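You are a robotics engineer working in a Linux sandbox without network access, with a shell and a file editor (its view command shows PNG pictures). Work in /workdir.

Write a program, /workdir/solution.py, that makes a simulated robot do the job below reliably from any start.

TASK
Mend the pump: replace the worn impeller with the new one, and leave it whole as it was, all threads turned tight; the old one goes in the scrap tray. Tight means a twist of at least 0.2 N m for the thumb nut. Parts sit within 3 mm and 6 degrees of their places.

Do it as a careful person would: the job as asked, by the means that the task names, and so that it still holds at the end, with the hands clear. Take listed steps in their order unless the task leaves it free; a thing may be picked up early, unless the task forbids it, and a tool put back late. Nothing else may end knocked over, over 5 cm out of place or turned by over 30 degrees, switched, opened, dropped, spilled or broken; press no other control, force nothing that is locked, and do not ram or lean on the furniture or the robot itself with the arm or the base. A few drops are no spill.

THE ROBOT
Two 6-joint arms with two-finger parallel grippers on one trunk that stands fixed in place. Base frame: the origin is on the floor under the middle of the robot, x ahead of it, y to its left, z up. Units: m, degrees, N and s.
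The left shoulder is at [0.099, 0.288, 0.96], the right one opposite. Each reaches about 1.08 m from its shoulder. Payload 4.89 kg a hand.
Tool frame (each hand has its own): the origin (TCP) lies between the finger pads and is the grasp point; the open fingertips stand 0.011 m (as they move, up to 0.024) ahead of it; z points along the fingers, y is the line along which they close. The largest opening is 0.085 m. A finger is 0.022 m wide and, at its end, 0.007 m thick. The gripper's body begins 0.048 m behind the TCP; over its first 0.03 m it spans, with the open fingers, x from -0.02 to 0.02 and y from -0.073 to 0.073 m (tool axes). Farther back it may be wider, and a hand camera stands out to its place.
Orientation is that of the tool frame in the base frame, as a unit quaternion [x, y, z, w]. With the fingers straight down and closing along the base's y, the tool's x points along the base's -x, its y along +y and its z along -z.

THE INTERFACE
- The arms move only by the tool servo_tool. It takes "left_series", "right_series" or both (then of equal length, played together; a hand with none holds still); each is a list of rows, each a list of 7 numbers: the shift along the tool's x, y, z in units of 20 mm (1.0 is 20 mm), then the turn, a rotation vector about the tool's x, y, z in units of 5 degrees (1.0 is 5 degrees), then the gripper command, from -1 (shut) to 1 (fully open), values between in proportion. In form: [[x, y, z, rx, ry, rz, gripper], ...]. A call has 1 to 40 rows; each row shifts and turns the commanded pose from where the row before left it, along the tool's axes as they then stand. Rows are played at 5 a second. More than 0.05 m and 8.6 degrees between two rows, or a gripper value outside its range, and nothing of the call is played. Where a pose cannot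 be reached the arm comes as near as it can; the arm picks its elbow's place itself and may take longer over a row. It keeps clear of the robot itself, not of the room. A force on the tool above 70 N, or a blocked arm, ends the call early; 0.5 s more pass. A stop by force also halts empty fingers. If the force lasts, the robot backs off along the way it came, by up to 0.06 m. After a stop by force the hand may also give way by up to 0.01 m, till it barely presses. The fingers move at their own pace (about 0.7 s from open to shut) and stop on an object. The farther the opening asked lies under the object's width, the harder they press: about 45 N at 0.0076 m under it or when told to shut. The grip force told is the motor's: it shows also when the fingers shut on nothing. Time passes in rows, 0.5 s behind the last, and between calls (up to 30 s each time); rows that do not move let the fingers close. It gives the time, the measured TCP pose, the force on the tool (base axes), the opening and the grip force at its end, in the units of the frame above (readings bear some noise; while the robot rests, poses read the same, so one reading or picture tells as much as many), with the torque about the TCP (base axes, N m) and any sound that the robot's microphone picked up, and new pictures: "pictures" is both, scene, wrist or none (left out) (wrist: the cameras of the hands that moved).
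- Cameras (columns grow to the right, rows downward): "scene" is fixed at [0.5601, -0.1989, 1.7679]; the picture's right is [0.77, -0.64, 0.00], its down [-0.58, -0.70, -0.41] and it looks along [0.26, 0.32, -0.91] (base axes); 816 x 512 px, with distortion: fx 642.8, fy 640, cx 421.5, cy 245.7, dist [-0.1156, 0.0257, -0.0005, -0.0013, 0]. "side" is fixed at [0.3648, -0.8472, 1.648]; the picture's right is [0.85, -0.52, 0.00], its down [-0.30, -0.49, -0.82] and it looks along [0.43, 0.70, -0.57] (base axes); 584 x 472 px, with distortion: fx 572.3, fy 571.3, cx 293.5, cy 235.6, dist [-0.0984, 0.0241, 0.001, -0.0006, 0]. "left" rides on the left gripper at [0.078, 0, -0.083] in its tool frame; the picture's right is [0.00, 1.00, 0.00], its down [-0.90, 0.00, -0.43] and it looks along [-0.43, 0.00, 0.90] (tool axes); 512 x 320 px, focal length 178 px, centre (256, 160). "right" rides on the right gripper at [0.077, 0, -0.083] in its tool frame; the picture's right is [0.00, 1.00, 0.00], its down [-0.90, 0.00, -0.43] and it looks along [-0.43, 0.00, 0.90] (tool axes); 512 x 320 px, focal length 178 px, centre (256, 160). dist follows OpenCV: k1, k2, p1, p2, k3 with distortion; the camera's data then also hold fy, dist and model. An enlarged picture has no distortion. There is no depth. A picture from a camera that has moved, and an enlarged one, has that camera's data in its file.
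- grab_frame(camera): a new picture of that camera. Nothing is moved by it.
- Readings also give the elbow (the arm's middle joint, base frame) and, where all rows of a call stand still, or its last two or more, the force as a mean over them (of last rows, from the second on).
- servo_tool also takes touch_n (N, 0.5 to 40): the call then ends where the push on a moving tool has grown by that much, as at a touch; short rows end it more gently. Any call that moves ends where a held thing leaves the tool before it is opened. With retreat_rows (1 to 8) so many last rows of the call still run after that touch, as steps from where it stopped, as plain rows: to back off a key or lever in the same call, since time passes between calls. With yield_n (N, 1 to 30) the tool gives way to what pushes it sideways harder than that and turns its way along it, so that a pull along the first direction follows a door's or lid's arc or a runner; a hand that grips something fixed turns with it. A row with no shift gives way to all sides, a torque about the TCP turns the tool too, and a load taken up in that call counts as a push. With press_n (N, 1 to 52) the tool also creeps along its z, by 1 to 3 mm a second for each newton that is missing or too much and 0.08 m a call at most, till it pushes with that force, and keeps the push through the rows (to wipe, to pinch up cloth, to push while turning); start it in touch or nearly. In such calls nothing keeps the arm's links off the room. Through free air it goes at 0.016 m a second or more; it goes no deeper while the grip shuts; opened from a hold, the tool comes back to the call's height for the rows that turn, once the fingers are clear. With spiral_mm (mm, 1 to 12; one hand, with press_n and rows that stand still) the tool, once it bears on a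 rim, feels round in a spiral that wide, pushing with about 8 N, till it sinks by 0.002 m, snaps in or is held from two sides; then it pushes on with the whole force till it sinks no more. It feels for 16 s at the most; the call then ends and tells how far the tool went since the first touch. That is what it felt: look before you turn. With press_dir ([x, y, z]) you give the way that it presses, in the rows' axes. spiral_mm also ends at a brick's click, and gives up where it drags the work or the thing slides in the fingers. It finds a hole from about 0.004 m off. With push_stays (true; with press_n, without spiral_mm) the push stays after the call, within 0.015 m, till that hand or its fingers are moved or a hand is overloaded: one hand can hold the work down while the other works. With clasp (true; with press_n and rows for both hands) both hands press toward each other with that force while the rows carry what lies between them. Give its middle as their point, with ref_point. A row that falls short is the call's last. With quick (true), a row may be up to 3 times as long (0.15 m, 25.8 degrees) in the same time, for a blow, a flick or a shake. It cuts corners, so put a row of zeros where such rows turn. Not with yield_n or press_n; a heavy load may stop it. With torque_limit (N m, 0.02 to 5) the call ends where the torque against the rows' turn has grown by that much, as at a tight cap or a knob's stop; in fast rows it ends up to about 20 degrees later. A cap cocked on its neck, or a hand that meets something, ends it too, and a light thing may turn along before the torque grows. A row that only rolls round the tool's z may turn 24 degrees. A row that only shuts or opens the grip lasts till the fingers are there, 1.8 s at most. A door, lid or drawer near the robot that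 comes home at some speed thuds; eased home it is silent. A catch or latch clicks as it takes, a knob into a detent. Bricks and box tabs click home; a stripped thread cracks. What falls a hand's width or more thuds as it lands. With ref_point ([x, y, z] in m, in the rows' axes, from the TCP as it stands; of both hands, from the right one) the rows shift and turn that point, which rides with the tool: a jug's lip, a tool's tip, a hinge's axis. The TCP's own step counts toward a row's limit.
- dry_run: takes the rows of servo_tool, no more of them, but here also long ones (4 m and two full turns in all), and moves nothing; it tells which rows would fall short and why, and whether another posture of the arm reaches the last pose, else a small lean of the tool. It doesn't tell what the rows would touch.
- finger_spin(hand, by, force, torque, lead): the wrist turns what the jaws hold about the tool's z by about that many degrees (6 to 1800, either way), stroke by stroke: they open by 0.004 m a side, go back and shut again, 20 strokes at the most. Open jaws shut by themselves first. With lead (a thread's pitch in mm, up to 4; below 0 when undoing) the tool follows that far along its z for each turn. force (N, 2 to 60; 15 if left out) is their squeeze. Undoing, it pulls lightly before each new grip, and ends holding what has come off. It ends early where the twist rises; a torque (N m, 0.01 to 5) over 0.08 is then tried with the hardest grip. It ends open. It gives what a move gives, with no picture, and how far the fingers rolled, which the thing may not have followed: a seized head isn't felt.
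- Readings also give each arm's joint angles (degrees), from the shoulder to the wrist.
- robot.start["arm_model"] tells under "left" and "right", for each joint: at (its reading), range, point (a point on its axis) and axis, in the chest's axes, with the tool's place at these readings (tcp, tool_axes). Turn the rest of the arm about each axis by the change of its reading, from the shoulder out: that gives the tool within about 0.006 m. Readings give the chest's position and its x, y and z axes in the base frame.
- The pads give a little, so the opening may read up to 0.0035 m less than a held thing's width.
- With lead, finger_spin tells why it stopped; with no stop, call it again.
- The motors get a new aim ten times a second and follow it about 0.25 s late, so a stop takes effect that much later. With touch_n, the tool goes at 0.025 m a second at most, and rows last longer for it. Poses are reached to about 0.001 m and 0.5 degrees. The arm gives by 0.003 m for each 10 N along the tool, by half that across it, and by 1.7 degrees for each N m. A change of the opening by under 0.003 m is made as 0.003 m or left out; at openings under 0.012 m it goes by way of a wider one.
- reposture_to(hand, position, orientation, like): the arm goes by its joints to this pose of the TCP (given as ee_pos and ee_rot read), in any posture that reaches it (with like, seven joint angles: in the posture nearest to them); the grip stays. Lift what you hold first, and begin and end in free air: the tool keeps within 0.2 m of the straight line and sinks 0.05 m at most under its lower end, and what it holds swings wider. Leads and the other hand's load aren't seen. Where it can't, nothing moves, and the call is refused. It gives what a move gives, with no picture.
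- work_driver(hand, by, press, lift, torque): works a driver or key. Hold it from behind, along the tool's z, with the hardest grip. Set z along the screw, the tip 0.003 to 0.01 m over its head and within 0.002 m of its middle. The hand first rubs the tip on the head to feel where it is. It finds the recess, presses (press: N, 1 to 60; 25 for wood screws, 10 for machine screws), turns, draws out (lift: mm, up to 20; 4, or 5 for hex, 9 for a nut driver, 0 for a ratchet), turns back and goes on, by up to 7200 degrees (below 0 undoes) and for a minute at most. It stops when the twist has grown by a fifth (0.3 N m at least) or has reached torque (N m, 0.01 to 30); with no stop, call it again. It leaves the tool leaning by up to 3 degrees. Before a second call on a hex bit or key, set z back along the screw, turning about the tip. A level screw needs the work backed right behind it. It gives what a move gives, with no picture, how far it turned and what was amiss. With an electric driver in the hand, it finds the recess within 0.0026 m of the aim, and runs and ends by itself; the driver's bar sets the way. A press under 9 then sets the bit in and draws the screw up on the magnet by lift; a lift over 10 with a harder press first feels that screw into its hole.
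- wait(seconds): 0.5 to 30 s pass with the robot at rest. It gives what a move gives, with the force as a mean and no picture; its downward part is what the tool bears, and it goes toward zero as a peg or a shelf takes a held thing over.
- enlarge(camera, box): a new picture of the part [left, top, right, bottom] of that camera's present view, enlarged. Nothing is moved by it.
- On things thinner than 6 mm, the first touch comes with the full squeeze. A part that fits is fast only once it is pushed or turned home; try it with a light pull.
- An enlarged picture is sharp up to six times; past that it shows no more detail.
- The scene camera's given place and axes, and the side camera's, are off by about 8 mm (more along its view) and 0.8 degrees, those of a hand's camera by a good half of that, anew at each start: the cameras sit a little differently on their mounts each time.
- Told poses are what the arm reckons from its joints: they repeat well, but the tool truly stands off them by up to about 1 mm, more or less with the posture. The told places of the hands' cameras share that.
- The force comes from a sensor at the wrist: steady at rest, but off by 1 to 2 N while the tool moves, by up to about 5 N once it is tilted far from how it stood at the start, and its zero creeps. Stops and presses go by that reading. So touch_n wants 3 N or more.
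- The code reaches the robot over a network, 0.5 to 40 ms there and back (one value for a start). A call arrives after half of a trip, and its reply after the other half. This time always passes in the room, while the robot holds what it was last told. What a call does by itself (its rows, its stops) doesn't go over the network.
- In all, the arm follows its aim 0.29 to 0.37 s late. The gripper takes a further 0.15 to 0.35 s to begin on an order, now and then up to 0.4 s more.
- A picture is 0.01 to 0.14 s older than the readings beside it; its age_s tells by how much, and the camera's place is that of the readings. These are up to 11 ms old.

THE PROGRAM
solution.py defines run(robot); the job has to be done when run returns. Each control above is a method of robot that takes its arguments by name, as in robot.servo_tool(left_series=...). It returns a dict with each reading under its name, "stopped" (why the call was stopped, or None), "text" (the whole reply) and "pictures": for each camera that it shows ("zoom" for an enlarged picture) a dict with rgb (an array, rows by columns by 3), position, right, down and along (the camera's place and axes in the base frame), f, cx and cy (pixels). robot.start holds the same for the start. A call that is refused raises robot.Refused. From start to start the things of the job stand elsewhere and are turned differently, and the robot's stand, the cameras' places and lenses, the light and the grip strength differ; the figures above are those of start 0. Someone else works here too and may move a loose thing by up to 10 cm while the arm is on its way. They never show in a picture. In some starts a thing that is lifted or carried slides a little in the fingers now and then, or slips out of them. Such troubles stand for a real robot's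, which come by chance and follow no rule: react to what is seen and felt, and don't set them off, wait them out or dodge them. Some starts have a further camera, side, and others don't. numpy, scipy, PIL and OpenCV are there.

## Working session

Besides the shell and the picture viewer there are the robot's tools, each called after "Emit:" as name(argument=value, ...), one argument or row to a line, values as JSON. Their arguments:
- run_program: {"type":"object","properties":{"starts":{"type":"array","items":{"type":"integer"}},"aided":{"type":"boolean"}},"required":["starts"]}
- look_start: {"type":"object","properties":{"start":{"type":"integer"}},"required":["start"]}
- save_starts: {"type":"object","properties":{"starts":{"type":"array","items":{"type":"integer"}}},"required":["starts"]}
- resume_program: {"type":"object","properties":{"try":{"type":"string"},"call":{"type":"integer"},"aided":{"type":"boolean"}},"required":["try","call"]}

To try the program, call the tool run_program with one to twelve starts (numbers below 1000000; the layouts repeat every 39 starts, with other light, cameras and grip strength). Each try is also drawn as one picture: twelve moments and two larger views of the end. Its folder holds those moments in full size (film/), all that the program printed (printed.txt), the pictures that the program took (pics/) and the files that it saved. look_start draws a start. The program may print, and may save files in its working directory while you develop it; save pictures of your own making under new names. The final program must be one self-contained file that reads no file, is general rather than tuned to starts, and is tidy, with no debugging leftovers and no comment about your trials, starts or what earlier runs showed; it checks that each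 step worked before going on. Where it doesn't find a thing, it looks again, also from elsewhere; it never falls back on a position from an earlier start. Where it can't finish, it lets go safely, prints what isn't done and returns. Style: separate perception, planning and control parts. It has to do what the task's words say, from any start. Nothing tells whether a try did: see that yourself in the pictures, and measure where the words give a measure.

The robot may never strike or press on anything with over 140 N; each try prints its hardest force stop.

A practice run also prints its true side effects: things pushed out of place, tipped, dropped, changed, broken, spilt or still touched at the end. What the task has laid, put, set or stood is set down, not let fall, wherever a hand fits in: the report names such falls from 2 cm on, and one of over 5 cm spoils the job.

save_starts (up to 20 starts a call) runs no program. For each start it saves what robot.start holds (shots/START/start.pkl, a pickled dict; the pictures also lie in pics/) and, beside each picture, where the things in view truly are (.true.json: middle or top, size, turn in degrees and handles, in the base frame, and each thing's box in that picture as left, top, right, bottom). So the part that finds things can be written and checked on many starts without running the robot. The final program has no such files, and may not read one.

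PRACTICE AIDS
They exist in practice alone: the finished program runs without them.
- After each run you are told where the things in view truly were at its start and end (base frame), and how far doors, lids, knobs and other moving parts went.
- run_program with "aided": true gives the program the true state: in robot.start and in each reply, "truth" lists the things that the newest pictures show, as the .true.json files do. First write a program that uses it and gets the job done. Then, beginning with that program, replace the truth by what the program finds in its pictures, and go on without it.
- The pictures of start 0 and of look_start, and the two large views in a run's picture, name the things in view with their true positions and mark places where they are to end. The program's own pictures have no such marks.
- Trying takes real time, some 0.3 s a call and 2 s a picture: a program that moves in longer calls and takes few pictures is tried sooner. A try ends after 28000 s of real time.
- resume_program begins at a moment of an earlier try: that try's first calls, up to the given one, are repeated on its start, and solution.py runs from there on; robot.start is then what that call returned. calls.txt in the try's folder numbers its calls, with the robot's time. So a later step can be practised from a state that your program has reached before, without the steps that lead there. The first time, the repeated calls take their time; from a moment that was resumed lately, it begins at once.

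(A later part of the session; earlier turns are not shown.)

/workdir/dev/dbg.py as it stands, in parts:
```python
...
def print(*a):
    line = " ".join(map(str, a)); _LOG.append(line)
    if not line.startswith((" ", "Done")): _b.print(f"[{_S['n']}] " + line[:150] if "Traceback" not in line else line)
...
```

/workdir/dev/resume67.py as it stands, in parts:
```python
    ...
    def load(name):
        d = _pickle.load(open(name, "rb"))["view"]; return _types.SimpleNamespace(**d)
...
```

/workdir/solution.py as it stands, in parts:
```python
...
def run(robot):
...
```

```bash
cd /workdir && cat src/c_planning.py
```

```text
# ======================================================================================
# Planning
# ======================================================================================

TILTS = (0, 10, -10, 18, -18, 26, -26, 32, -32)   # of the hand against the thing that it takes
ALL_TILTS = range(-178, 180, 5)
TILT_RANGE = (-62, 48)   # of the hand against the vertical
MAX_TWIST = 168          # of the wrist's last joint, either way
MAX_FOLD = 45            # of the hand toward its own forearm
LONGEST_STEP = 48 * MM   # from one pose of a way to the next
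WIDE_OPEN = 85 * MM
HOVER = 0.06


@dataclass(eq=False)
class Thing:
    """A thing of the job: where it was last seen or left, and where it sits in the pump."""
    name: str
    shape: Shape
    place: np.ndarray = None
    seat: np.ndarray = None
    lost: bool = False
    blocked: list = field(default_factory=list)   # tool poses that the hand tried in vain to get to

    def middle(self):
        return apply(self.place, self.shape.middle)

    def outline(self):
        return apply(self.place, self.shape.points)

    def askew(self):
        return np.radians(lean_of(self.place)) * self.shape.radius > 2.5 * MM

    def in_doubt(self, what_happened):
        """Mark the thing as one to be looked for anew; gives the setback to raise."""
        self.lost = True
        return Setback(f"the {self.name} {what_happened}")

    @contextmanager
    def reached_for(self, grip):
        """If what is done meanwhile ends in a setback, the grip counts as blocked."""
        self.blocked.append(self.place @ grip)
        yield
        self.blocked.pop()

    def height_over_seat(self):
        return self.place[2, 3] - self.seat[2, 3]

    def over_seat(self):
        return (not self.lost and self.seat is not None and apart(self.place, self.seat) < 4 * MM
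                and -4 * MM < self.height_over_seat() < 10 * MM)


def hand_pose(position, yaw, tilt=0.0):
    """Fingers down, the camera behind them as seen along the yaw, their tips tilted forward."""
    return upright(position, yaw) @ pose(turn=(0, 180 - tilt, 0))


def withdrawn(tool, distance):
    return tool @ pose((0, 0, -distance))


class Reach:
    """Where one arm can put its hand."""

    LINKS, WRIST_ASIDE, WRIST_AHEAD, HAND = 0.817, 0.134, 0.1, 0.242
    EASY_RANGE = 0.87

    def __init__(self, start, side):
        first_joint = np.array(start["arm_model"][side]["point"][0])
        self.shoulder = np.array(start["chest position"]) + first_joint @ np.array(start["chest axes"])
        self.sense = 1 if side == "left" else -1

    def bearing(self, position):
        x, y = position[:2] - self.shoulder[:2]
        return np.degrees(np.arctan2(y, x))

    def plane(self, tool):
        """The bearing of the upright plane in which the arm's links lie."""
        wrist = apply(tool, (0, 0, -self.HAND))
        aside = np.arcsin(min(self.WRIST_ASIDE / norm(wrist[:2] - self.shoulder[:2]), 1))
        return self.bearing(wrist) + self.sense * np.degrees(aside)

    def twist(self, tool):
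        return wrapped(yaw_of(tool) - self.plane(tool))

    def fold(self, tool):
        """How far the hand points out of the arm's plane, toward the side on which the forearm lies."""
        return self.sense * np.degrees(np.arcsin(tool[:3, 2] @ upright(yaw=self.plane(tool))[:3, 1]))

    def twisted(self, position, twist):
        """The upright hand pose at this position with the wrist's last joint at this angle."""
        return hand_pose(position, self.plane(hand_pose(position, 0)) + twist)

    def wrist_joints(self, tool):
        """The end of the forearm, and the middles of the wrist's joints from there to the hand."""
        aside = upright(yaw=self.plane(tool))[:3, 1]
        ahead = np.cross(tool[:3, 2], aside)
        last = apply(tool, (0, 0, -self.HAND))
        first = last - self.WRIST_AHEAD * ahead / norm(ahead)
        return np.array([first + self.sense * self.WRIST_ASIDE * aside, first, last])

    def bulk(self, tool, body):
        """Points on the body, given in the tool's frame, and on the undersides of the wrist's housings."""
        undersides = [(x, y, -0.06) for x, y in product((-0.04, 0, 0.04), repeat=2)]
        return np.vstack([apply(tool, body), *(joint + undersides for joint in self.wrist_joints(tool))])

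    def slack(self, tool):
        """How much shorter than the straight arm the links stand."""
        return self.LINKS - norm(self.wrist_joints(tool)[0] - self.shoulder)

    def allows(self, tool):
        return (min(self.slack(tool), self.slack(withdrawn(tool, 0.03))) > 7 * MM and abs(self.twist(tool)) < MAX_TWIST
                and self.fold(tool) < MAX_FOLD and self.wrist_joints(tool)[:, 2].min() > tool[2, 3] + 0.06)

    def drawn_in(self, tool):
        """The pose, moved toward the shoulder as far as it takes to reach it."""
        tool = tool.copy()
        inward = self.shoulder[:2] - tool[:2, 3]
        for _ in range(500):
            if self.slack(tool) > 6 * MM:
                break
            tool[:2, 3] += inward / norm(inward) * MM
        return tool

    def way(self, start, goal, step, turn=8.0):
        """Poses from start to goal, in even steps and within reach, turning the way round that the wrist allows."""
        swing = self.twist(goal) - self.twist(start) + self.plane(goal) - self.plane(start)
        rest = turn_of(inv(start) @ upright(yaw=-swing) @ goal)
        shift = goal[:3, 3] - start[:3, 3]
        fewest = int(max(norm(shift) / step, (abs(swing) + norm(rest)) / turn) + 0.999) or 1
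        for count in (fewest, 2 * fewest, 4 * fewest):
            between = [nudged(start @ pose(turn=share * rest), np.r_[share * shift, 0, 0, share * swing])
                       for share in np.arange(1, count) / count]
            way = [start, *map(self.drawn_in, between), goal]
            if norm(np.diff([each[:3, 3] for each in way], axis=0), axis=1).max() < LONGEST_STEP:
                break
        return way


@cache
def hand_points(gap):
    """Points on the outside of the gripper and its camera, in the tool's frame."""
    tip, half = finger_tip(gap) / MM, gap / MM / 2
    slabs = [(tip, -11, 11, half + 8), (tip - 20, -11, 11, half + 11), (tip - 40, -18, 18, half + 21),
             (-48, -20, 20, 73), (-78, -40, 40, 73), (-62, 58, 100, 22), (-100, -50, 100, 45), (-240, -60, 60, 60)]
    return np.array([(x, y, z) for z, x0, x1, y1 in slabs
                     for x in np.linspace(x0, x1, int((x1 - x0) / 14) + 2)
                     for y in np.linspace(-y1, y1, int(y1 / 7) + 2)]) * MM


def posts(things):
    """The things as upright cylinders: rows of x, y, radius and the height of the top."""
    rows = [np.zeros((0, 4))]
    for thing in things:
        if lean_of(thing.place) < 10:
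            tops, radii = apply(thing.place, thing.shape.solids[:, [0, 1, 4]]), thing.shape.solids[:, 2]
        else:
            tops, radii = thing.outline()[::3], 4 * MM
        rows.append(np.insert(tops, 2, radii, axis=1))
    return np.vstack(rows)


def clearance(points, obstacles):
    near = (obstacles[:, :2] > points[:, :2].min(0) - 0.06) & (obstacles[:, :2] < points[:, :2].max(0) + 0.06)
    obstacles = obstacles[near.all(1)]
    beside = norm(points[:, None, :2] - obstacles[:, :2], axis=2) - obstacles[:, 2]
    return np.maximum(beside, points[:, None, 2] - obstacles[:, 3]).min(initial=1.0)


def travel_height(reach, way, body, obstacles, floor, margin=0.018):
    """The lowest height of the TCP at which the body, given in the tool's frame, passes over everything."""
    height = -np.inf
    for tool in way:
        points = reach.bulk(tool, body)
        near = norm(points[:, None, :2] - obstacles[:, :2], axis=2) < obstacles[:, 2] + margin
        height = max(height, tool[2, 3] + (np.where(near, obstacles[:, 3], floor) - points[:, None, 2]).max())
    return height + margin


def resting_places(shape, centre, reach, obstacles, level):
    """Positions round the centre near which a fallen thing may lie: on the bench, or on or against an obstacle."""
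    tile = 3.6 * shape.radius
    steps = tile * np.arange(-round(reach / tile), round(reach / tile) + 1)
    positions = []
    for xy in centre[:2] + list(product(steps, steps)):
        tops = obstacles[norm(obstacles[:, :2] - xy, axis=1) < obstacles[:, 2] + tile / 2, 3]
        heights = np.r_[level, tops, tops - shape.radius].clip(level) - level
        storeys = np.unique(np.round(heights / (0.3 * shape.radius)))
        positions += [np.r_[xy, level + storey * 0.3 * shape.radius] for storey in storeys]
    return positions


def lookouts(last, pump):
    """Where to look for a lost thing, and with which twist of the wrist: round its last place, then along the bench."""
    near = [(pose((x, y, 0)) @ last, twist)
            for x, y, twist in ((0, 0, 0), (0, 0.12, -90), (0, -0.12, 90), (-0.12, 0, 160))]
    return near + [(upright((pump[0, 3] + x, last[1, 3] + y, last[2, 3])), 0)
                   for y in (0.3, -0.3, 0) for x in (0, -0.16)]


def hidden_share(thing, eye, obstacles):
    return hidden_by_solids(np.insert(obstacles, 3, 0, axis=1), thing.outline(), eye).mean()


def opening_for(shape, grip):
    return min(shape.pinch(grip)[0] + 16 * MM, WIDE_OPEN)


def awkwardness(reach, shape, place, grip, obstacles):
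    """A cost of having the open hand round a thing: infinite if it cannot be, high if it is close to something."""
    tool = place @ grip
    if not reach.allows(tool):
        return np.inf
    body = hand_points(opening_for(shape, grip))
    pads = apply(tool, body[body[:, 2] > -0.01])
    rest = np.vstack([reach.bulk(tool, body[body[:, 2] <= -0.01]), reach.bulk(withdrawn(tool, HOVER), body)])
    crowding = sum(max(0.0, 0.015 - clearance(points, obstacles)) for points in (pads, rest))
    digging = max(0.0, apply(place, shape.points)[:, 2].min() - min(pads[:, 2].min(), rest[:, 2].min()))
    return abs(reach.twist(tool)) / 180 + 200 * crowding + 2000 * digging + 30 * max(0.0, 0.025 - reach.slack(tool))


def grip_pose(shape, yaw, tilt=0.0):
    """The tool's pose, in the thing's frame, that pinches it on its axis with the tips at their height."""
    pad, cos, sin = 6 * MM, np.cos(np.radians(tilt)), np.sin(np.radians(tilt))
    width, tip_height = shape.pinch(hand_pose((0, 0, 0), yaw, tilt))
    height = tip_height + pad * cos + np.copysign(11 * MM * sin, cos)
    return hand_pose((0, 0, height), yaw, tilt) @ pose((0, 0, pad - finger_tip(width)))


def grips(shape, tilt, spacing):
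    """Grip poses at this tilt from all round the thing. The cover is taken across its spout, or between its lugs."""
    def clear_of_palm(grip):
        x, _, z = apply(inv(grip), shape.points).T
        return ((abs(x) > 0.024) | (z > -0.044)).all()

    yaws = range(0, 360, spacing) if shape is not COVER else (0, 180) if abs(tilt) < 90 else (90, 270)
    return list(filter(clear_of_palm, (grip_pose(shape, yaw, tilt) for yaw in yaws)))


def righted(shape, grip):
    """The most upright attitude in which a thing held so can be set down with the hand clear of the bench."""
    body = hand_points(WIDE_OPEN)
    body = apply(grip, body[body[:, 2] < -0.045])
    for lean in sorted(range(-180, 180, 2), key=abs):
        attitude = pose(turn=lean * grip[:3, 1])
        if (TILT_RANGE[0] < tilt_of(attitude @ grip) < TILT_RANGE[1]
                and apply(attitude, body)[:, 2].min() > apply(attitude, shape.points)[:, 2].min() + 8 * MM):
            return attitude
    return upright()


def resting_poses(shape, hold, spot, yaws):
    """The poses in which a hand with these yaws sets the held thing down at the spot, as near upright as it can."""
    attitude = upright(yaw=-yaw_of(inv(hold))) @ righted(shape, inv(hold))
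    return [shape.resting(upright(yaw=yaw) @ attitude, spot) for yaw in yaws]


def plan_release(reach, shape, hold, goals, obstacles):
    """Of these poses for the held thing, the one that suits the arm best, and its cost."""
    costs = [awkwardness(reach, shape, goal, inv(hold), obstacles) for goal in goals]
    return goals[int(np.argmin(costs))], min(costs)


def alike(first, second):
    return apart(first, second) < 0.03 and norm(turn_of(inv(first) @ second)) < 35


def plan_grasp(arms, thing, tilts, obstacles, goals=None, worst=np.inf):
    """The arm and grip pose that take the thing best, and can bring it upright or to one of the goals; or None."""
    shape, options = thing.shape, []
    for tilt in tilts:
        choices = grips(shape, tilt, 15 if lean_of(thing.place) < 1 else 5)
        attitude = righted(shape, choices[0]) if choices else None
        for grip in choices:
            tool = thing.place @ grip
            if TILT_RANGE[0] < tilt_of(tool) < TILT_RANGE[1]:
                cost = (max(abs(tilt_of(tool)), abs(tilt_of(attitude @ choices[0]))) / 12 + lean_of(attitude) / 6
                        + 5 * abs(tool[2, 1]) + (0.6 if shape.period and round(yaw_of(grip)) % 90 else 0)
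                        + sum(3 for failed in thing.blocked if alike(failed, tool)))
                options += [(cost + 0.2 * rank, arm, grip) for rank, arm in enumerate(arms)]
    best, best_cost = None, worst
    for cost, arm, grip in sorted(options, key=lambda option: option[0]):
        if cost < best_cost:
            cost += awkwardness(arm.reach, shape, thing.place, grip, obstacles)
        if cost < best_cost and goals is not None:
            cost += plan_release(arm.reach, shape, inv(grip), goals, obstacles[:0])[1]
        if cost < best_cost:
            best, best_cost = (arm, grip), cost
    return best


def any_yaw(position):
    return [upright(position, yaw) for yaw in range(0, 360, 15)]


def seat_poses(part):
    """The poses in which a part goes into its seat."""
    return [part.seat @ upright(yaw=yaw) for yaw in np.arange(0, 360, part.shape.period or 360)]


def free_spot(bench, shape, obstacles, reaches, near):
    """A roomy place on the bench that all these arms reach, not far from the given pose."""
    cells = bench.cells[::2, ::2].reshape(-1, 2)
    room, inland = bench.room[::2, ::2].ravel(), bench.inland[::2, ::2].ravel()
    farthest = np.max([norm(cells - reach.shoulder[:2], axis=1) for reach in reaches], axis=0)
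    usable = (room > shape.radius) & (farthest < Reach.EASY_RANGE)
    cells, room, inland, farthest = cells[usable], room[usable], inland[usable], farthest[usable]
    elbow_room = (norm(cells[:, None] - obstacles[:, :2], axis=2) - obstacles[:, 2]).min(1)
    merit = (np.minimum(elbow_room - shape.radius, 0.045) + 0.6 * np.minimum(room - shape.radius, 0.08)
             + 0.4 * np.minimum(inland, 0.21) - 0.08 * norm(cells - near[:2, 3], axis=1) - 0.15 * farthest)
    merit[np.minimum(room, elbow_room) < shape.radius + 0.008] = -np.inf
    if merit.max(initial=-np.inf) == -np.inf:
        raise Unfinished("there is no free place on the bench")
    return np.r_[cells[merit.argmax()], bench.height]
```

```bash
cd /workdir && sed -n 70,116p runs/037_start610159/calls.txt | tr '\n' ';'; echo; cat dev/lg.sh; cat dev/dbg.py | head -80; cat dev/probe.py; cat dev/mont.py; for s in 5660 77783; do ls runs/035_start$s; done
```

```text
70 164.3 s servo_tool;71 164.3 s enlarge;72 168.4 s servo_tool;73 172.4 s servo_tool;74 173.7 s servo_tool;75 175.4 s servo_tool;76 175.4 s enlarge;77 176.9 s servo_tool;78 179.1 s servo_tool;79 179.1 s enlarge;80 180.5 s servo_tool;81 182.1 s servo_tool;82 184.0 s servo_tool;83 186.3 s servo_tool;84 187.8 s servo_tool;85 191.9 s servo_tool;86 192.9 s servo_tool;87 195.0 s servo_tool;88 198.9 s servo_tool;89 200.3 s servo_tool;90 204.4 s servo_tool;91 205.3 s servo_tool;92 206.6 s servo_tool;93 210.4 s servo_tool;94 211.9 s servo_tool;95 216.0 s servo_tool;96 216.9 s servo_tool;97 218.3 s servo_tool;98 222.0 s servo_tool;99 223.3 s servo_tool;100 227.4 s servo_tool;101 228.3 s servo_tool;102 229.7 s servo_tool;103 233.4 s servo_tool;104 234.9 s servo_tool;105 239.0 s servo_tool;106 239.9 s servo_tool;107 241.7 s servo_tool;108 245.6 s servo_tool;109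 246.9 s servo_tool;110 251.1 s servo_tool;111 252.0 s servo_tool;112 253.3 s servo_tool;113 257.0 s servo_tool;114 258.5 s servo_tool;115 262.7 s servo_tool;116 264.4 s servo_tool;
#!/bin/bash
# lg.sh RUN FROM TO
awk -v a="$2" -v b="$3" '{ if (match($0, /^  #[0-9]+/)) n = substr($0, 4, RLENGTH - 3) + 0; if (n >= a && n <= b) print }' /workdir/runs/$1/log.txt | grep -v "miss " | sed -E 's/[a-z_]+>([a-z_]+>)*([a-z_]+>[a-z_]+>[a-z_]+)/\2/; s/np.float64//g; s/array//g' | cut -c1-${4:-210}


# ---- debug harness (development only)
import pickle as _pickle, time as _time, traceback as _tb, sys as _sys
np.set_printoptions(precision=1, suppress=True, linewidth=220)
import builtins as _b
_LOG = []
def print(*a):
    line = " ".join(map(str, a)); _LOG.append(line)
    if not line.startswith((" ", "Done")): _b.print(f"[{_S['n']}] " + line[:150] if "Traceback" not in line else line)
_S = {"n": 0, "t": 0.0, "truth": {}, "k": 0}
def _show(p): return None if p is None else np.r_[p[:3, 3] * 1000, turn_of(p)]
def _stack():
    return ">".join(f.name for f in _tb.extract_stack()[:-2] if not f.name.startswith(("_", "<")) and f.name not in ("run", "attempt", "call") and "solution" in f.filename)
def _name(shape): return next(k for k, v in globals().items() if v is shape)
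def _overlay(view, shape, place, tag):
    k = 1.5 if view.size[0] < 900 else 1
    im = cv2.resize(np.clip(view.image, 0, 255).astype("u1")[:, :, ::-1], None, fx=k, fy=k)
    if place is not None:
        w = apply(place, shape.points); seen = view.sees(w) & ~hidden_by_solids(shape.solids, shape.points, apply(inv(place), view.frame[:3, 3]))
        for (u, v), s in zip((view.project(w) + .5) * k - .5, seen):
            if abs(u) < 1e4 and abs(v) < 1e4: cv2.circle(im, (int(u * 16), int(v * 16)), 18, (0, 255, 0) if s else (255, 0, 255), -1, cv2.LINE_AA, 4)
    _S["k"] += 1
    cv2.putText(im, f"{_S['n']} {tag}", (3, 20), 0, 0.7, (255, 255, 0), 2)
    cv2.imwrite(f"o{_S['n']:03d}_{_S['k']:03d}_{tag.split()[0]}.jpg", im)
def _keep(view, shape, guess, result, kind, *more):
    v = dict(view.__dict__); v["image"] = cv2.imencode(".png", np.clip(view.image + .5, 0, 255).astype("u1"))[1]
    if v["load"] is not None: v["load"] = (_name(v["load"][0]), v["load"][1])
    _pickle.dump(dict(view=v, shape=_name(shape), guess=guess, result=result, kind=kind, more=more, stack=_stack()), open(f"v{_S['n']:03d}_{_S['k']:03d}_{kind}_{_name(shape)}.pkl", "wb"))
class _Robot:
    def __init__(self, robot): self._r = robot; self.start = robot.start; self.Refused = robot.Refused
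    def __getattr__(self, name):
        def call(**kw):
            r = getattr(self._r, name)(**kw); _S["n"] += 1; _S["t"] = r.get("time", _S["t"])
            if name == "servo_tool":
                s = "left" if "left_series" in kw else "right"
                T = pose(r[s + "_ee_pos"]); T[:3, :3] = Rotation.from_quat(r[s + "_ee_rot"]).as_matrix()
                opt = {k: v for k, v in kw.items() if "series" not in k}
                print(f"  #{_S['n']} t{r['time']:.0f} {s[0]} {len(kw[s + '_series'])}r {opt or ''} p{T[:3, 3] * 1000} yaw{yaw_of(T):.1f} lean{lean_of(T):.1f} j7 {r[s + '_joint angles'][6]:.0f} gap{r[s + '_finger_gap'] * 1000:.1f} F{np.array(r[s + '_wrist_force'])} Tz{r[s + '_ft_torque'][2]:.3f} {_stack()}"
                      + (" STOP " + r['stopped'].replace("stopped in ", "").replace("; the commanded pose is now the measured one", "").replace("the force on the tool changed by as much as was asked", "touch").replace("the torque grew by the amount asked", "torque") if r["stopped"] else "") + "".join(" ** " + l for l in r["text"].splitlines() if l.strip() and "joints allow" not in l and not l.startswith(("left_", "right_", "time", "chest", "truth", "stopped"))and len(l) < 300))
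            else:
                print(f"  #{_S['n']} {name} {kw} {_stack()}")
            for th in r.get("truth") or []:
                if "centre" not in th: continue
                key = (th["name"], tuple(th["centre"]), th.get("tilt"), th.get("yaw"))
                if key not in _S["truth"] and name != "servo_tool":
                    _S["truth"][key] = 1; print("      truth", th["name"], th["centre"], "yaw", th.get("yaw"), "tilt", th.get("tilt"), "foot", th.get("foot_top_z"))
            return r
        return call
_find, _fif, _run, _calibrate, _seated = find, find_in_fingers, run, calibrate, Repair.check_seated
def find(view, shape, guess, reach, *a, **k):
    t = _time.process_time(); p = _find(view, shape, guess, reach, *a, **k)
    share = match(view, shape, p, 2.5).share if p is not None else 0
    print(f"    find {_name(shape)} guess {_show(guess)} -> {_show(p)} share {share:.2f} ({_time.process_time() - t:.1f}s)")
    _overlay(view, shape, p if p is not None else guess, f"{_name(shape)} {share:.2f}"); _keep(view, shape, guess, p, "find", reach, k.get("play"))
    return p
def find_in_fingers(view, shape, hold):
    t = _time.process_time(); p = _fif(view, shape, hold)
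    share = match(view, shape, p, 2.5).share if p is not None else 0
    print(f"    held {_name(shape)} at {hold[:3, 3] * 1000} change {None if p is None else np.r_[(p - hold)[:3, 3] * 1000, turn_of(p @ inv(hold))]} share {share:.2f} ({_time.process_time() - t:.1f}s)")
    _overlay(view, shape, p if p is not None else hold, f"held{_name(shape)} {share:.2f}"); _keep(view, shape, hold, p, "held")
    return p
def calibrate(*a):
    r = _calibrate(*a); print("    calibrate", _show(r[0]), "mount", np.array2string(_show(r[1]), precision=2), "share", round(r[2], 2)); return r
_fit, _tumbled = fit, find_tumbled
def fit(views, shape, guess, play, doubt):
    r = _fit(views, shape, guess, play, doubt)
    who = _sys._getframe(1).f_code.co_name
    if who.startswith(("check", "grasp", "retrieve")):
        print(f"    {who} {_name(shape)} {np.r_[(r.place - guess)[:3, 3] * 1000, turn_of(r.place @ inv(guess))]} share {r.share:.2f}"); _overlay(views[0], shape, r.place, f"{who}{_name(shape)} {r.share:.2f}"); _keep(views[0], shape, guess, r.place, who)
    return r
def find_tumbled(views, shape, positions, allowed):
    t = _time.process_time(); ps = list(_tumbled(views, shape, positions, allowed)); p = ps[0] if ps else None
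    if len(ps) > 1: print("    also", [((apply(q, shape.middle) * 1000).round().tolist(), round(lean_of(q))) for q in ps[1:4]])
    shares = [round(float(_fit([v], shape, p, LOOSE / 5, 2 * MM).share), 2) if p is not None else 0 for v in views]
    print(f"    tumbled {_name(shape)} {len(positions)} places -> {None if p is None else (apply(p, shape.middle) * 1000, 'lean', round(lean_of(p)), p[:3, 2].round(2).tolist())} share {shares} ({_time.process_time() - t:.1f}s)")
    for v, sh in zip(views, shares):
        _overlay(v, shape, p, f"tumbled{_name(shape)} {sh}"); _keep(v, shape, None, p, "tumbled", positions)
    return iter(ps)
_heed = Arm._heed_readings
import numpy as np
from scipy.spatial.transform import Rotation as R
OPEN = 0.0354/0.0425-1
STILL=[0,0,0,0,0,0,-1]
def run(robot):
    def go(rows, **k): return robot.servo_tool(left_series=rows, **k)
    def nuts():
        t=robot.grab_frame(camera='left').get('truth')
        return [(e['centre'][1],e['yaw']) for e in sorted((e for e in t if 'nut' in e['name']),key=lambda e:e['centre'][1])]
    r=robot.start
    p0=np.array(r['left_ee_pos']); print('tcp',p0,'gap',r['left_finger_gap'])
    for dy in (0.12,0.0):
        r=go([[0,0,-1,0,0,0,OPEN]]*4)
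        r=go([[0,0,0,0,0,(r['left_joint angles'][6]-90)/5/14,OPEN]]*14)
        m=R.from_quat(r['left_ee_rot']).as_matrix()
        d=m.T@(p0+[0,dy,0.08]-np.array(r['left_ee_pos']))/0.02/6
        r=go([[*map(float,d),0,0,0,OPEN]]*6)
        m=R.from_quat(r['left_ee_rot']).as_matrix()
        d=m.T@(p0+[0,dy,0]-np.array(r['left_ee_pos']))/0.02/16
        r=go([[*map(float,d),0,0,0,OPEN]]*16,touch_n=5)
        t0=robot.wait(seconds=1)['left_ft_torque'][2]
        print('dy',dy,'open',nuts())
        go([STILL]); go([STILL]*3)
        for i in range(30):
            r=go([[0,0,0,0,0,0.2,-1]]+[STILL]*2); t=r['left_ft_torque'][2]-t0
            print(f'{t:.2f}',*[y for _,y in nuts()],end=' | ')
            if t>0.36: break
        print(); go([[0,0,0,0,0,0,OPEN]])
    go([[0,0,-1,0,0,0,OPEN]]*4)
import sys, cv2, numpy as np, glob, os
# usage: mont.py out cols width files...
out,cols,w=sys.argv[1],int(sys.argv[2]),int(sys.argv[3]); fs=sys.argv[4:]
h=int(w*0.63); T=[]
for f in fs:
    im=cv2.imread(f); s=min(w/im.shape[1],h/im.shape[0]); im=cv2.resize(im,None,fx=s,fy=s,interpolation=cv2.INTER_AREA if s<1 else cv2.INTER_CUBIC)
    t=np.zeros((h,w,3),np.uint8); t[:im.shape[0],:im.shape[1]]=im[:h,:w]; cv2.putText(t,os.path.basename(f)[:-4],(3,14),0,0.45,(255,0,255),1); T.append(t)
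while len(T)%cols: T.append(T[0]*0)
cv2.imwrite(out,np.vstack([np.hstack(T[i:i+cols]) for i in range(0,len(T),cols)]))
calls.txt
film
film.png
pics
printed.txt
solution.py
calls.txt
film
film.png
pics
printed.txt
solution.py
```

```bash
cd /workdir && python3 - <<'E'
import json
for n in ("093_zoom","099_zoom","102_zoom","152_left"):
    j=json.load(open(f"runs/037_start610159/pics/{n}.json")); print(n,{k:j[k] for k in j if k in("position","along")})
E
python3 dev/mont.py 2>&1 | head -3
```

```text
093_zoom {'position': [0.8385, 0.2719, 0.8911], 'along': [0.4318, -0.004, -0.902]}
099_zoom {'position': [0.8379, 0.2709, 0.8962], 'along': [0.4383, -0.0001, -0.8988]}
102_zoom {'position': [0.8082, 0.0725, 0.9724], 'along': [0.4138, -0.1182, -0.9027]}
152_left {'position': [0.7989, 0.0766, 1.0165], 'along': [0.4141, -0.1187, -0.9025]}
Traceback (most recent call last):
  File "/workdir/dev/mont.py", line 3, in <module>
    out,cols,w=sys.argv[1],int(sys.argv[2]),int(sys.argv[3]); fs=sys.argv[4:]
```

```bash
cd /workdir && sed -n 114,121p runs/037_start610159/calls.txt | tr '\n' ';'; P=runs/037_start610159/pics; python3 dev/mont.py /tmp/m.png 2 800 $P/102_zoom.png $P/152_left.png $P/156_scene.png $P/157_side.png
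```

```text
114 258.5 s servo_tool;115 262.7 s servo_tool;116 264.4 s servo_tool;117 265.8 s servo_tool;118 267.1 s servo_tool;119 268.6 s servo_tool;120 274.0 s servo_tool;121 274.0 s grab_frame;
```

View /tmp/m.png

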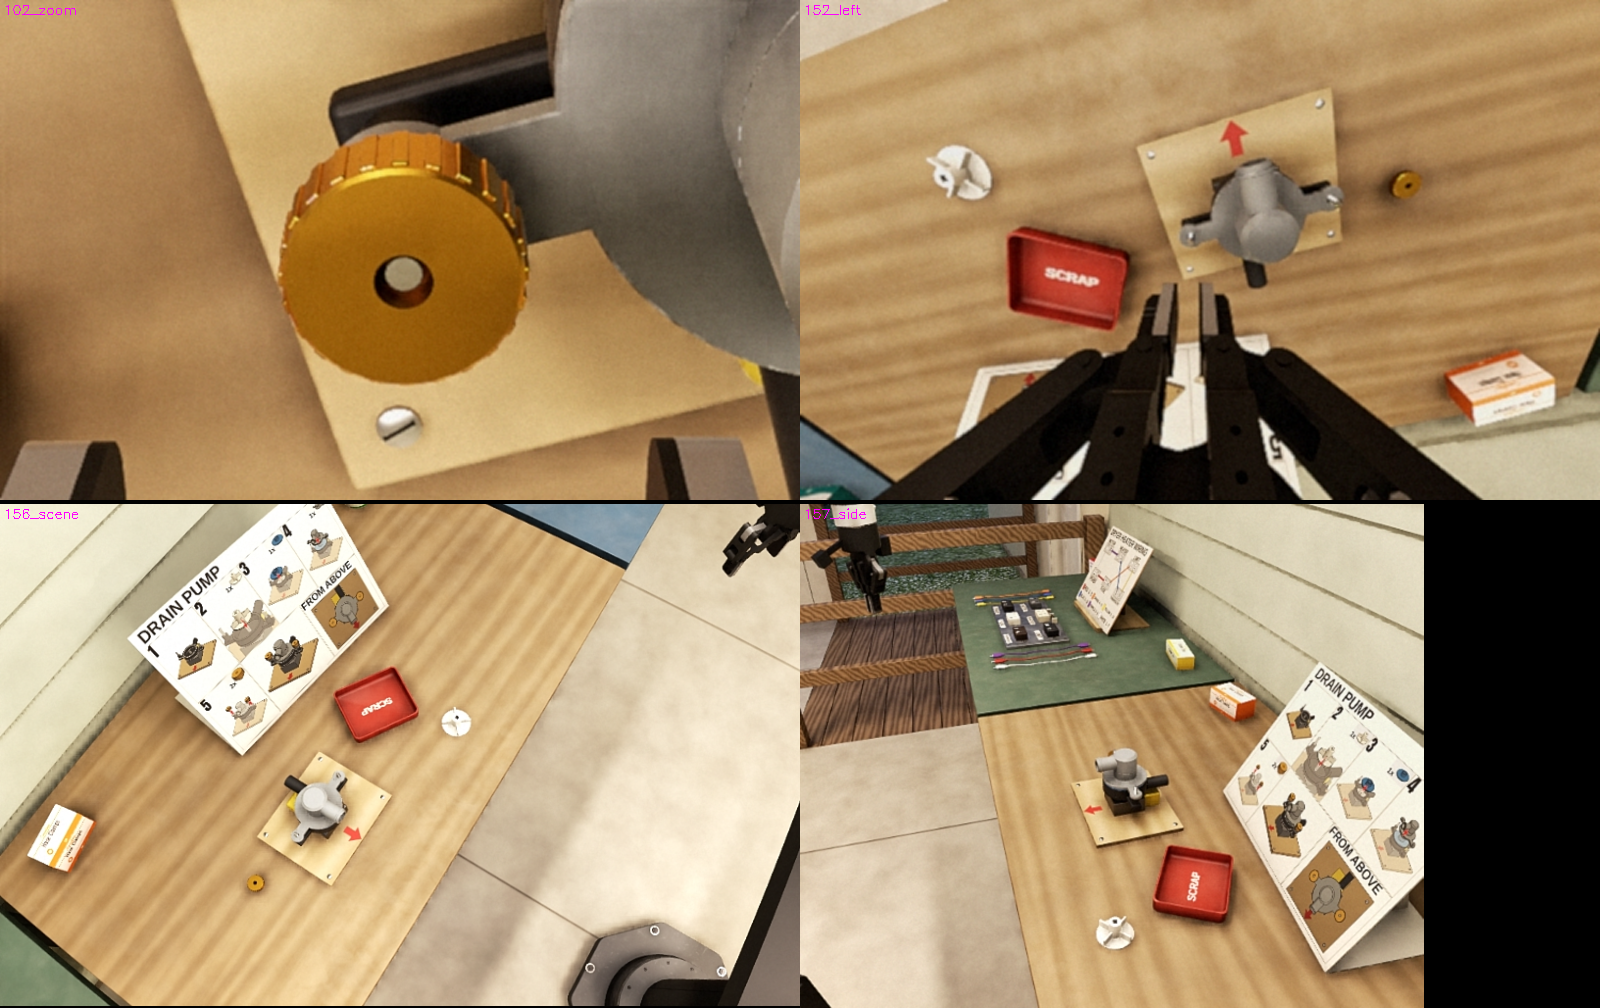

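```bash
cd /workdir && tail -12 runs/037_start387360/calls.txt | tr '\n' ';'; cp dev/probe.py solution.py
```

```text
525 976.1 s servo_tool;526 977.4 s servo_tool;527 978.6 s servo_tool;528 979.9 s servo_tool;529 981.1 s servo_tool;530 982.6 s servo_tool;531 983.7 s servo_tool;532 988.0 s servo_tool;533 988.0 s enlarge;534 989.4 s servo_tool;535 990.8 s servo_tool;536 995.2 s servo_tool;
```

Emit:
resume_program(
  try="037_start387360",
  call=530,
  aided=true,
)

```text
start 387360: the program ran to its end; ended at 1094 s after 139 calls; force stops 0; side effects: none; picture: runs/038_start387360/film.png
truly, at the start (base frame, m): new impeller middle [0.945, -0.057, 0.739], turned 136.0 degrees; pump cover middle [0.829, 0.06, 0.821], turned -90.0 degrees; thumb nut middle [0.835, 0.12, 0.809], turned -90.0 degrees; thumb nut middle [0.835, 0.0, 0.809], turned -90.0 degrees; scrap tray top [0.83, -0.286, 0.729], turned 155.0 degrees; scrap tray middle [0.83, -0.286, 0.737], turned 155.0 degrees
truly, at the end (base frame, m): new impeller middle [0.835, 0.06, 0.791], turned 90.0 degrees; pump cover middle [0.829, 0.059, 0.821], turned -90.0 degrees; thumb nut middle [0.835, 0.12, 0.81], turned -56.0 degrees; thumb nut middle [0.835, 0.0, 0.809], turned -145.0 degrees; worn impeller middle [0.83, -0.286, 0.743], turned -90.0 degrees; scrap tray top [0.83, -0.286, 0.729], turned 155.0 degrees; leaflet middle [1.128, -0.022, 0.858], turned -98.0 degrees; scrap tray middle [0.83, -0.286, 0.737], turned 155.0 degrees
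tcp [ 8.346e-01 -2.000e-04  8.605e-01] gap 0.0355
dy 0.12 open [(0.0, -145.0), (0.12, -56.0)]
0.00 -145.0 -56.0 | 0.01 -145.0 -56.0 | 0.02 -145.0 -56.0 | 0.00 -145.0 -56.0 | 0.00 -145.0 -56.0 | 0.00 -145.0 -56.0 | 0.01 -145.0 -56.0 | 0.00 -145.0 -56.0 | 0.00 -145.0 -56.0 | 0.02 -145.0 -56.0 | 0.02 -145.0 -56.0 | 0.00 -145.0 -56.0 | 0.00 -145.0 -56.0 | 0.01 -145.0 -56.0 | 0.01 -145.0 -56.0 | 0.00 -145.0 -56.0 | 0.01 -145.0 -56.0 | 0.02 -145.0 -56.0 | 0.01 -145.0 -56.0 | 0.00 -145.0 -56.0 | 0.01 -145.0 -56.0 | 0.02 -145.0 -56.0 | -0.01 -145.0 -56.0 | 0.01 -145.0 -56.0 | 0.02 -145.0 -56.0 | 0.00 -145.0 -56.0 | 0.01 -145.0 -56.0 | 0.02 -145.0 -56.0 | 0.01 -145.0 -56.0 | 0.00 -145.0 -56.0 | 
dy 0.0 open [(0.0, -145.0), (0.12, -56.0)]
0.00 -145.0 -56.0 | 0.01 -145.0 -56.0 | 0.02 -145.0 -56.0 | 0.01 -145.0 -56.0 | 0.01 -145.0 -56.0 | 0.01 -145.0 -56.0 | 0.02 -145.0 -56.0 | 0.01 -145.0 -56.0 | 0.01 -145.0 -56.0 | -0.01 -145.0 -56.0 | -0.01 -145.0 -56.0 | 0.00 -145.0 -56.0 | 0.01 -145.0 -56.0 | 0.02 -145.0 -56.0 | 0.00 -145.0 -56.0 | 0.01 -145.0 -56.0 | 0.02 -145.0 -56.0 | 0.02 -145.0 -56.0 | 0.00 -145.0 -56.0 | 0.01 -145.0 -56.0 | 0.00 -145.0 -56.0 | 0.02 -145.0 -56.0 | 0.01 -145.0 -56.0 | 0.01 -145.0 -56.0 | 0.02 -145.0 -56.0 | -0.01 -145.0 -56.0 | 0.01 -145.0 -56.0 | 0.00 -145.0 -56.0 | 0.02 -145.0 -56.0 | 0.00 -145.0 -56.0 |
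```

```bash
cd /workdir && sed "s/p0=np.array(r\['left_ee_pos'\]);/p0=np.array(r['left_ee_pos'])-[0,0,0.03];/; s/go(\[STILL\]); go(\[STILL\]\*3)/go([STILL]); print('gap',go([STILL]*3)['left_finger_gap'])/" dev/probe.py > solution.py && grep -n "p0=\|gap" solution.py
```

```text
11:    p0=np.array(r['left_ee_pos'])-[0,0,0.03]; print('tcp',p0,'gap',r['left_finger_gap'])
23:        go([STILL]); print('gap',go([STILL]*3)['left_finger_gap'])
```

Emit:
resume_program(
  try="037_start387360",
  call=530,
  aided=true,
)

```text
start 387360: the program ran to its end; ended at 1048 s after 69 calls; force stops 0; side effects: none; picture: runs/039_start387360/film.png
truly, at the start (base frame, m): new impeller middle [0.945, -0.057, 0.739], turned 136.0 degrees; pump cover middle [0.829, 0.06, 0.821], turned -90.0 degrees; thumb nut middle [0.835, 0.12, 0.809], turned -90.0 degrees; thumb nut middle [0.835, 0.0, 0.809], turned -90.0 degrees; scrap tray top [0.83, -0.286, 0.729], turned 155.0 degrees; scrap tray middle [0.83, -0.286, 0.737], turned 155.0 degrees
truly, at the end (base frame, m): pump cover middle [0.829, 0.059, 0.821], turned -90.0 degrees; thumb nut middle [0.835, 0.12, 0.81], turned -56.0 degrees; thumb nut middle [0.835, 0.0, 0.809], turned -145.0 degrees; worn impeller middle [0.83, -0.286, 0.743], turned -90.0 degrees; scrap tray top [0.83, -0.286, 0.729], turned 155.0 degrees; leaflet middle [1.128, -0.022, 0.858], turned -98.0 degrees; scrap tray middle [0.83, -0.286, 0.737], turned 155.0 degrees
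tcp [ 8.346e-01 -2.000e-04  8.305e-01] gap 0.0355
dy 0.12 open [(0.0, -145.0), (0.12, -56.0)]
gap 0.0264
0.00 -145.0 -56.0 | 0.05 -145.0 -56.0 | 0.03 -145.0 -56.0 | 0.16 -145.0 -56.0 | 0.11 -145.0 -56.0 | 0.21 -145.0 -56.0 | 0.31 -145.0 -56.0 | 0.35 -145.0 -56.0 | 0.46 -145.0 -56.0 | 
dy 0.0 open [(0.0, -145.0), (0.12, -56.0)]
gap 0.0269
0.27 -145.0 -56.0 | 0.23 -145.0 -56.0 | 0.11 -145.0 -56.0 | 0.13 -145.0 -56.0 | 0.06 -145.0 -56.0 | 0.06 -145.0 -56.0 | 0.07 -145.0 -56.0 | 0.01 -145.0 -56.0 | -0.02 -145.0 -56.0 | 0.02 -145.0 -56.0 | 0.07 -145.0 -56.0 | 0.05 -145.0 -56.0 | 0.12 -145.0 -56.0 | 0.31 -145.0 -56.0 | 0.32 -145.0 -56.0 | 0.37 -145.0 -56.0 |
```

```bash
cd /workdir && cp dev/final_037.py solution.py && md5sum solution.py && python3 - <<'E'
import glob,os,re,subprocess
fs=[]
for s in (860378,295290,100635):
    P=sorted(glob.glob(f"runs/037_start{s}/pics/*.png"))
    idx=[i for i,p in enumerate(P) if re.search(r"_(left|right)\.png",p) and int(os.path.basename(p)[:3])>20]
    print(s,[os.path.basename(P[i]) for i in idx])
    i=idx[0]
    fs+=P[i-2:i+2]
subprocess.run(["python3","dev/mont.py","/tmp/m.png","4","450",*fs])
E
```

```text
61c86a657b74c375cb57ffd2aa72445c  solution.py
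860378 ['252_left.png']
295290 ['254_left.png', '290_left.png']
100635 ['253_right.png']
```

View /tmp/m.png

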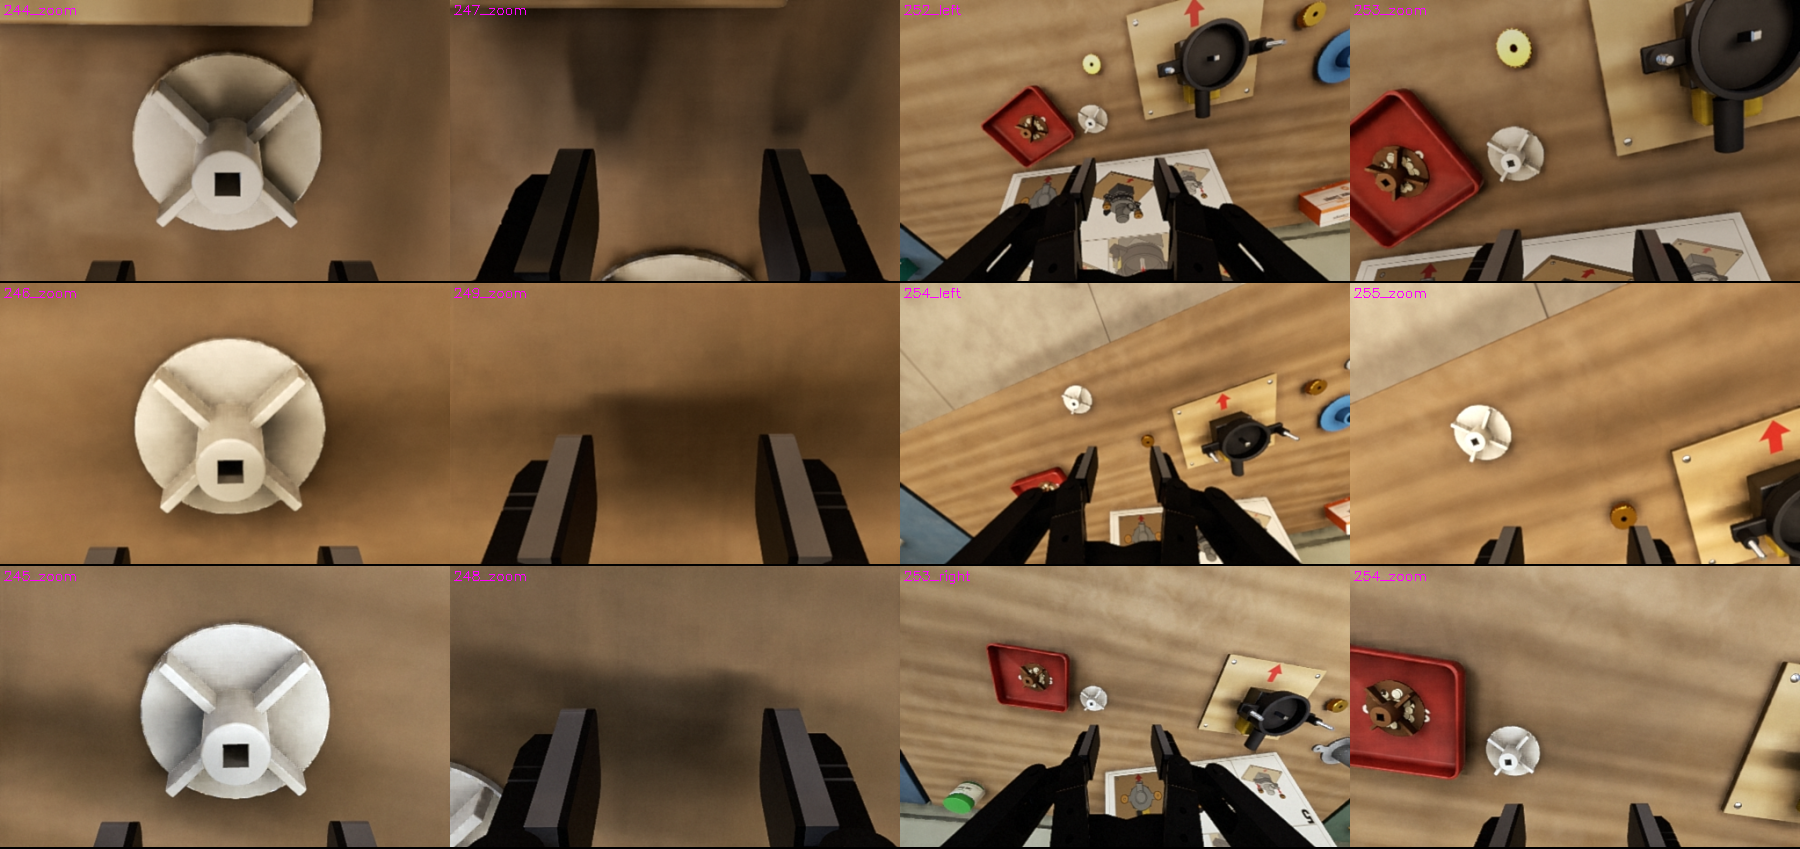

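```bash
cd /workdir && python3 - <<'E'
import glob,os,re,subprocess
P=sorted(glob.glob("runs/037_start295290/pics/*.png"))
i=[k for k,p in enumerate(P) if p.endswith("290_left.png")][0]
fs=P[i-4:i+12]
subprocess.run(["python3","dev/mont.py","/tmp/m.png","4","450",*fs])
E
```

```text
(no output)
```

View /tmp/m.png

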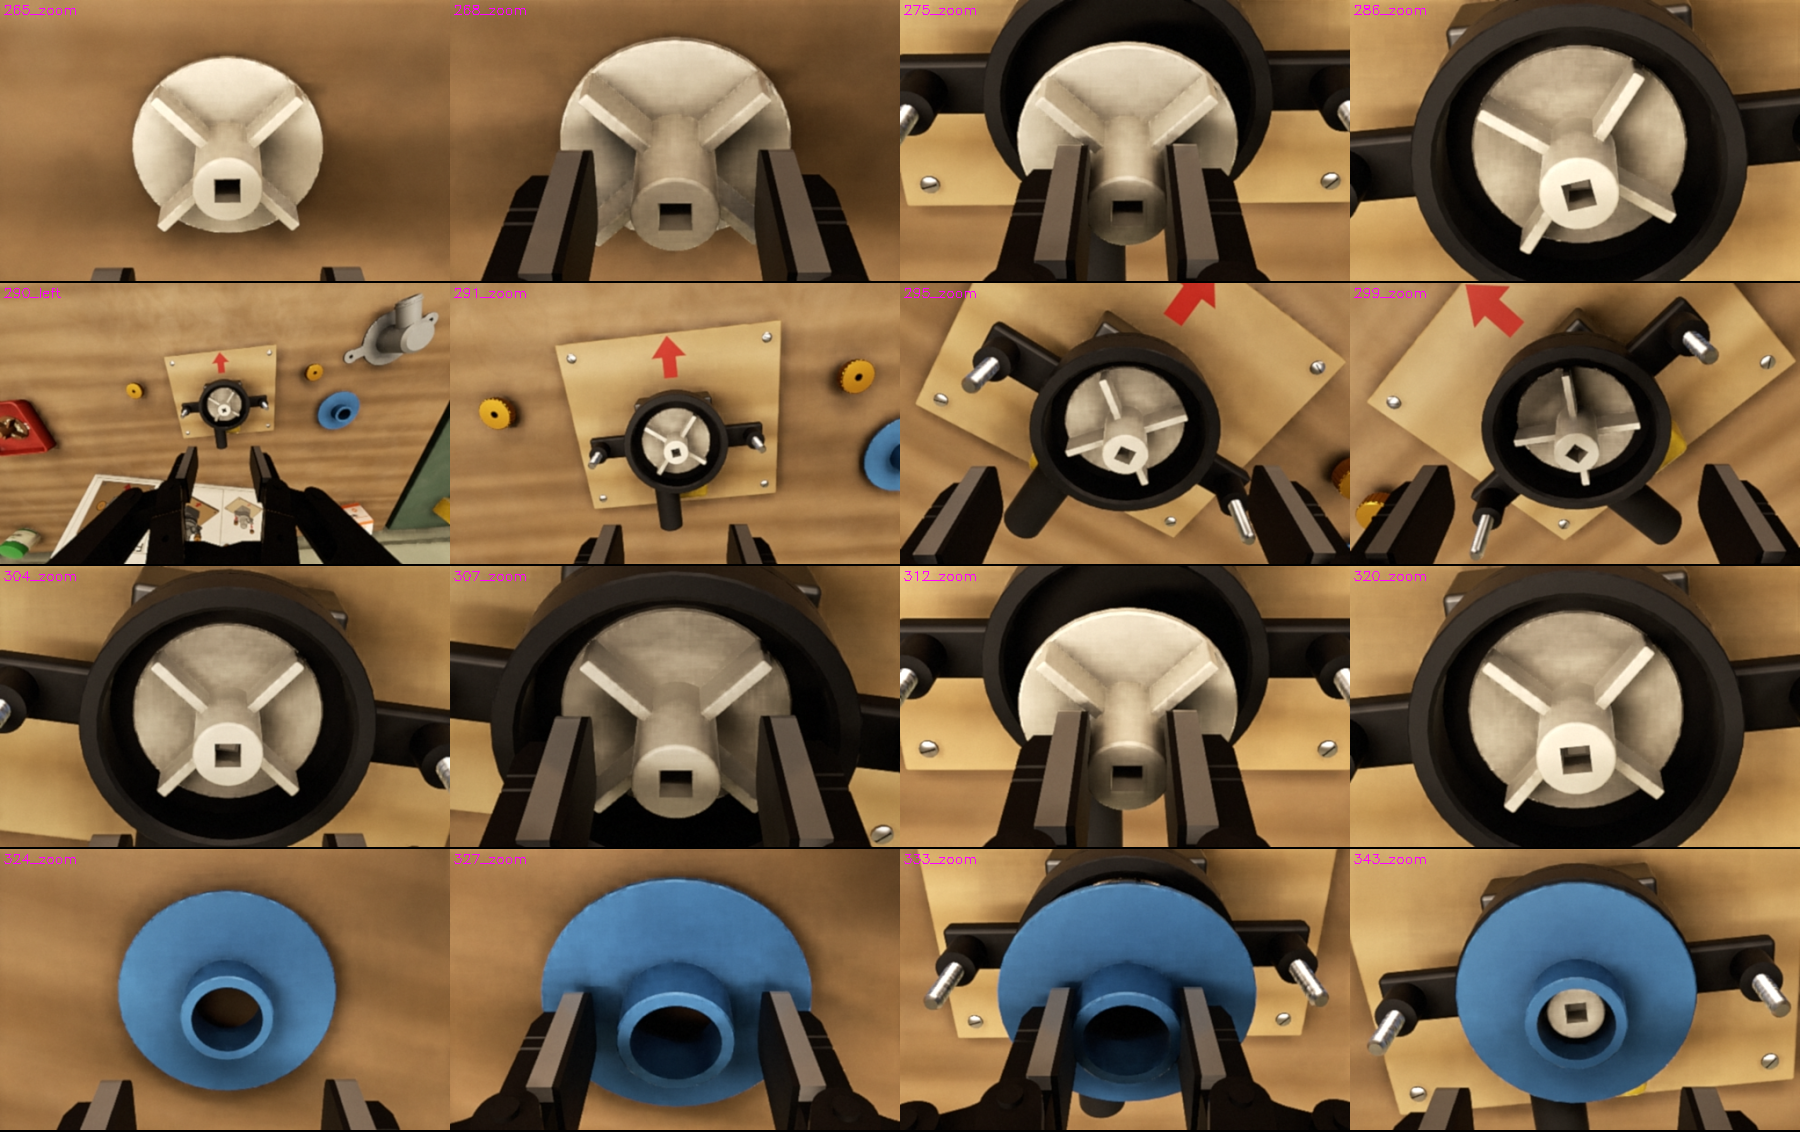

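```bash
cd /workdir && md5sum solution.py dev/final_037.py && python3 -c "
import random
random.seed(404)
out=[];seen={13, 18, 33, 25, 6, 28, 4, 12, 38, 21, 31, 15}
while len(out)<12:
    n=random.randrange(2000,999999)
    if n%39 not in seen:
        seen.add(n%39); out.append(n)
print(out,[n%39 for n in out])"
```

```text
61c86a657b74c375cb57ffd2aa72445c  solution.py
61c86a657b74c375cb57ffd2aa72445c  dev/final_037.py
[93694, 427554, 935945, 5408, 544952, 99998, 350900, 142463, 24376, 689942, 189783, 788209] [16, 36, 23, 26, 5, 2, 17, 35, 1, 32, 9, 19]
```

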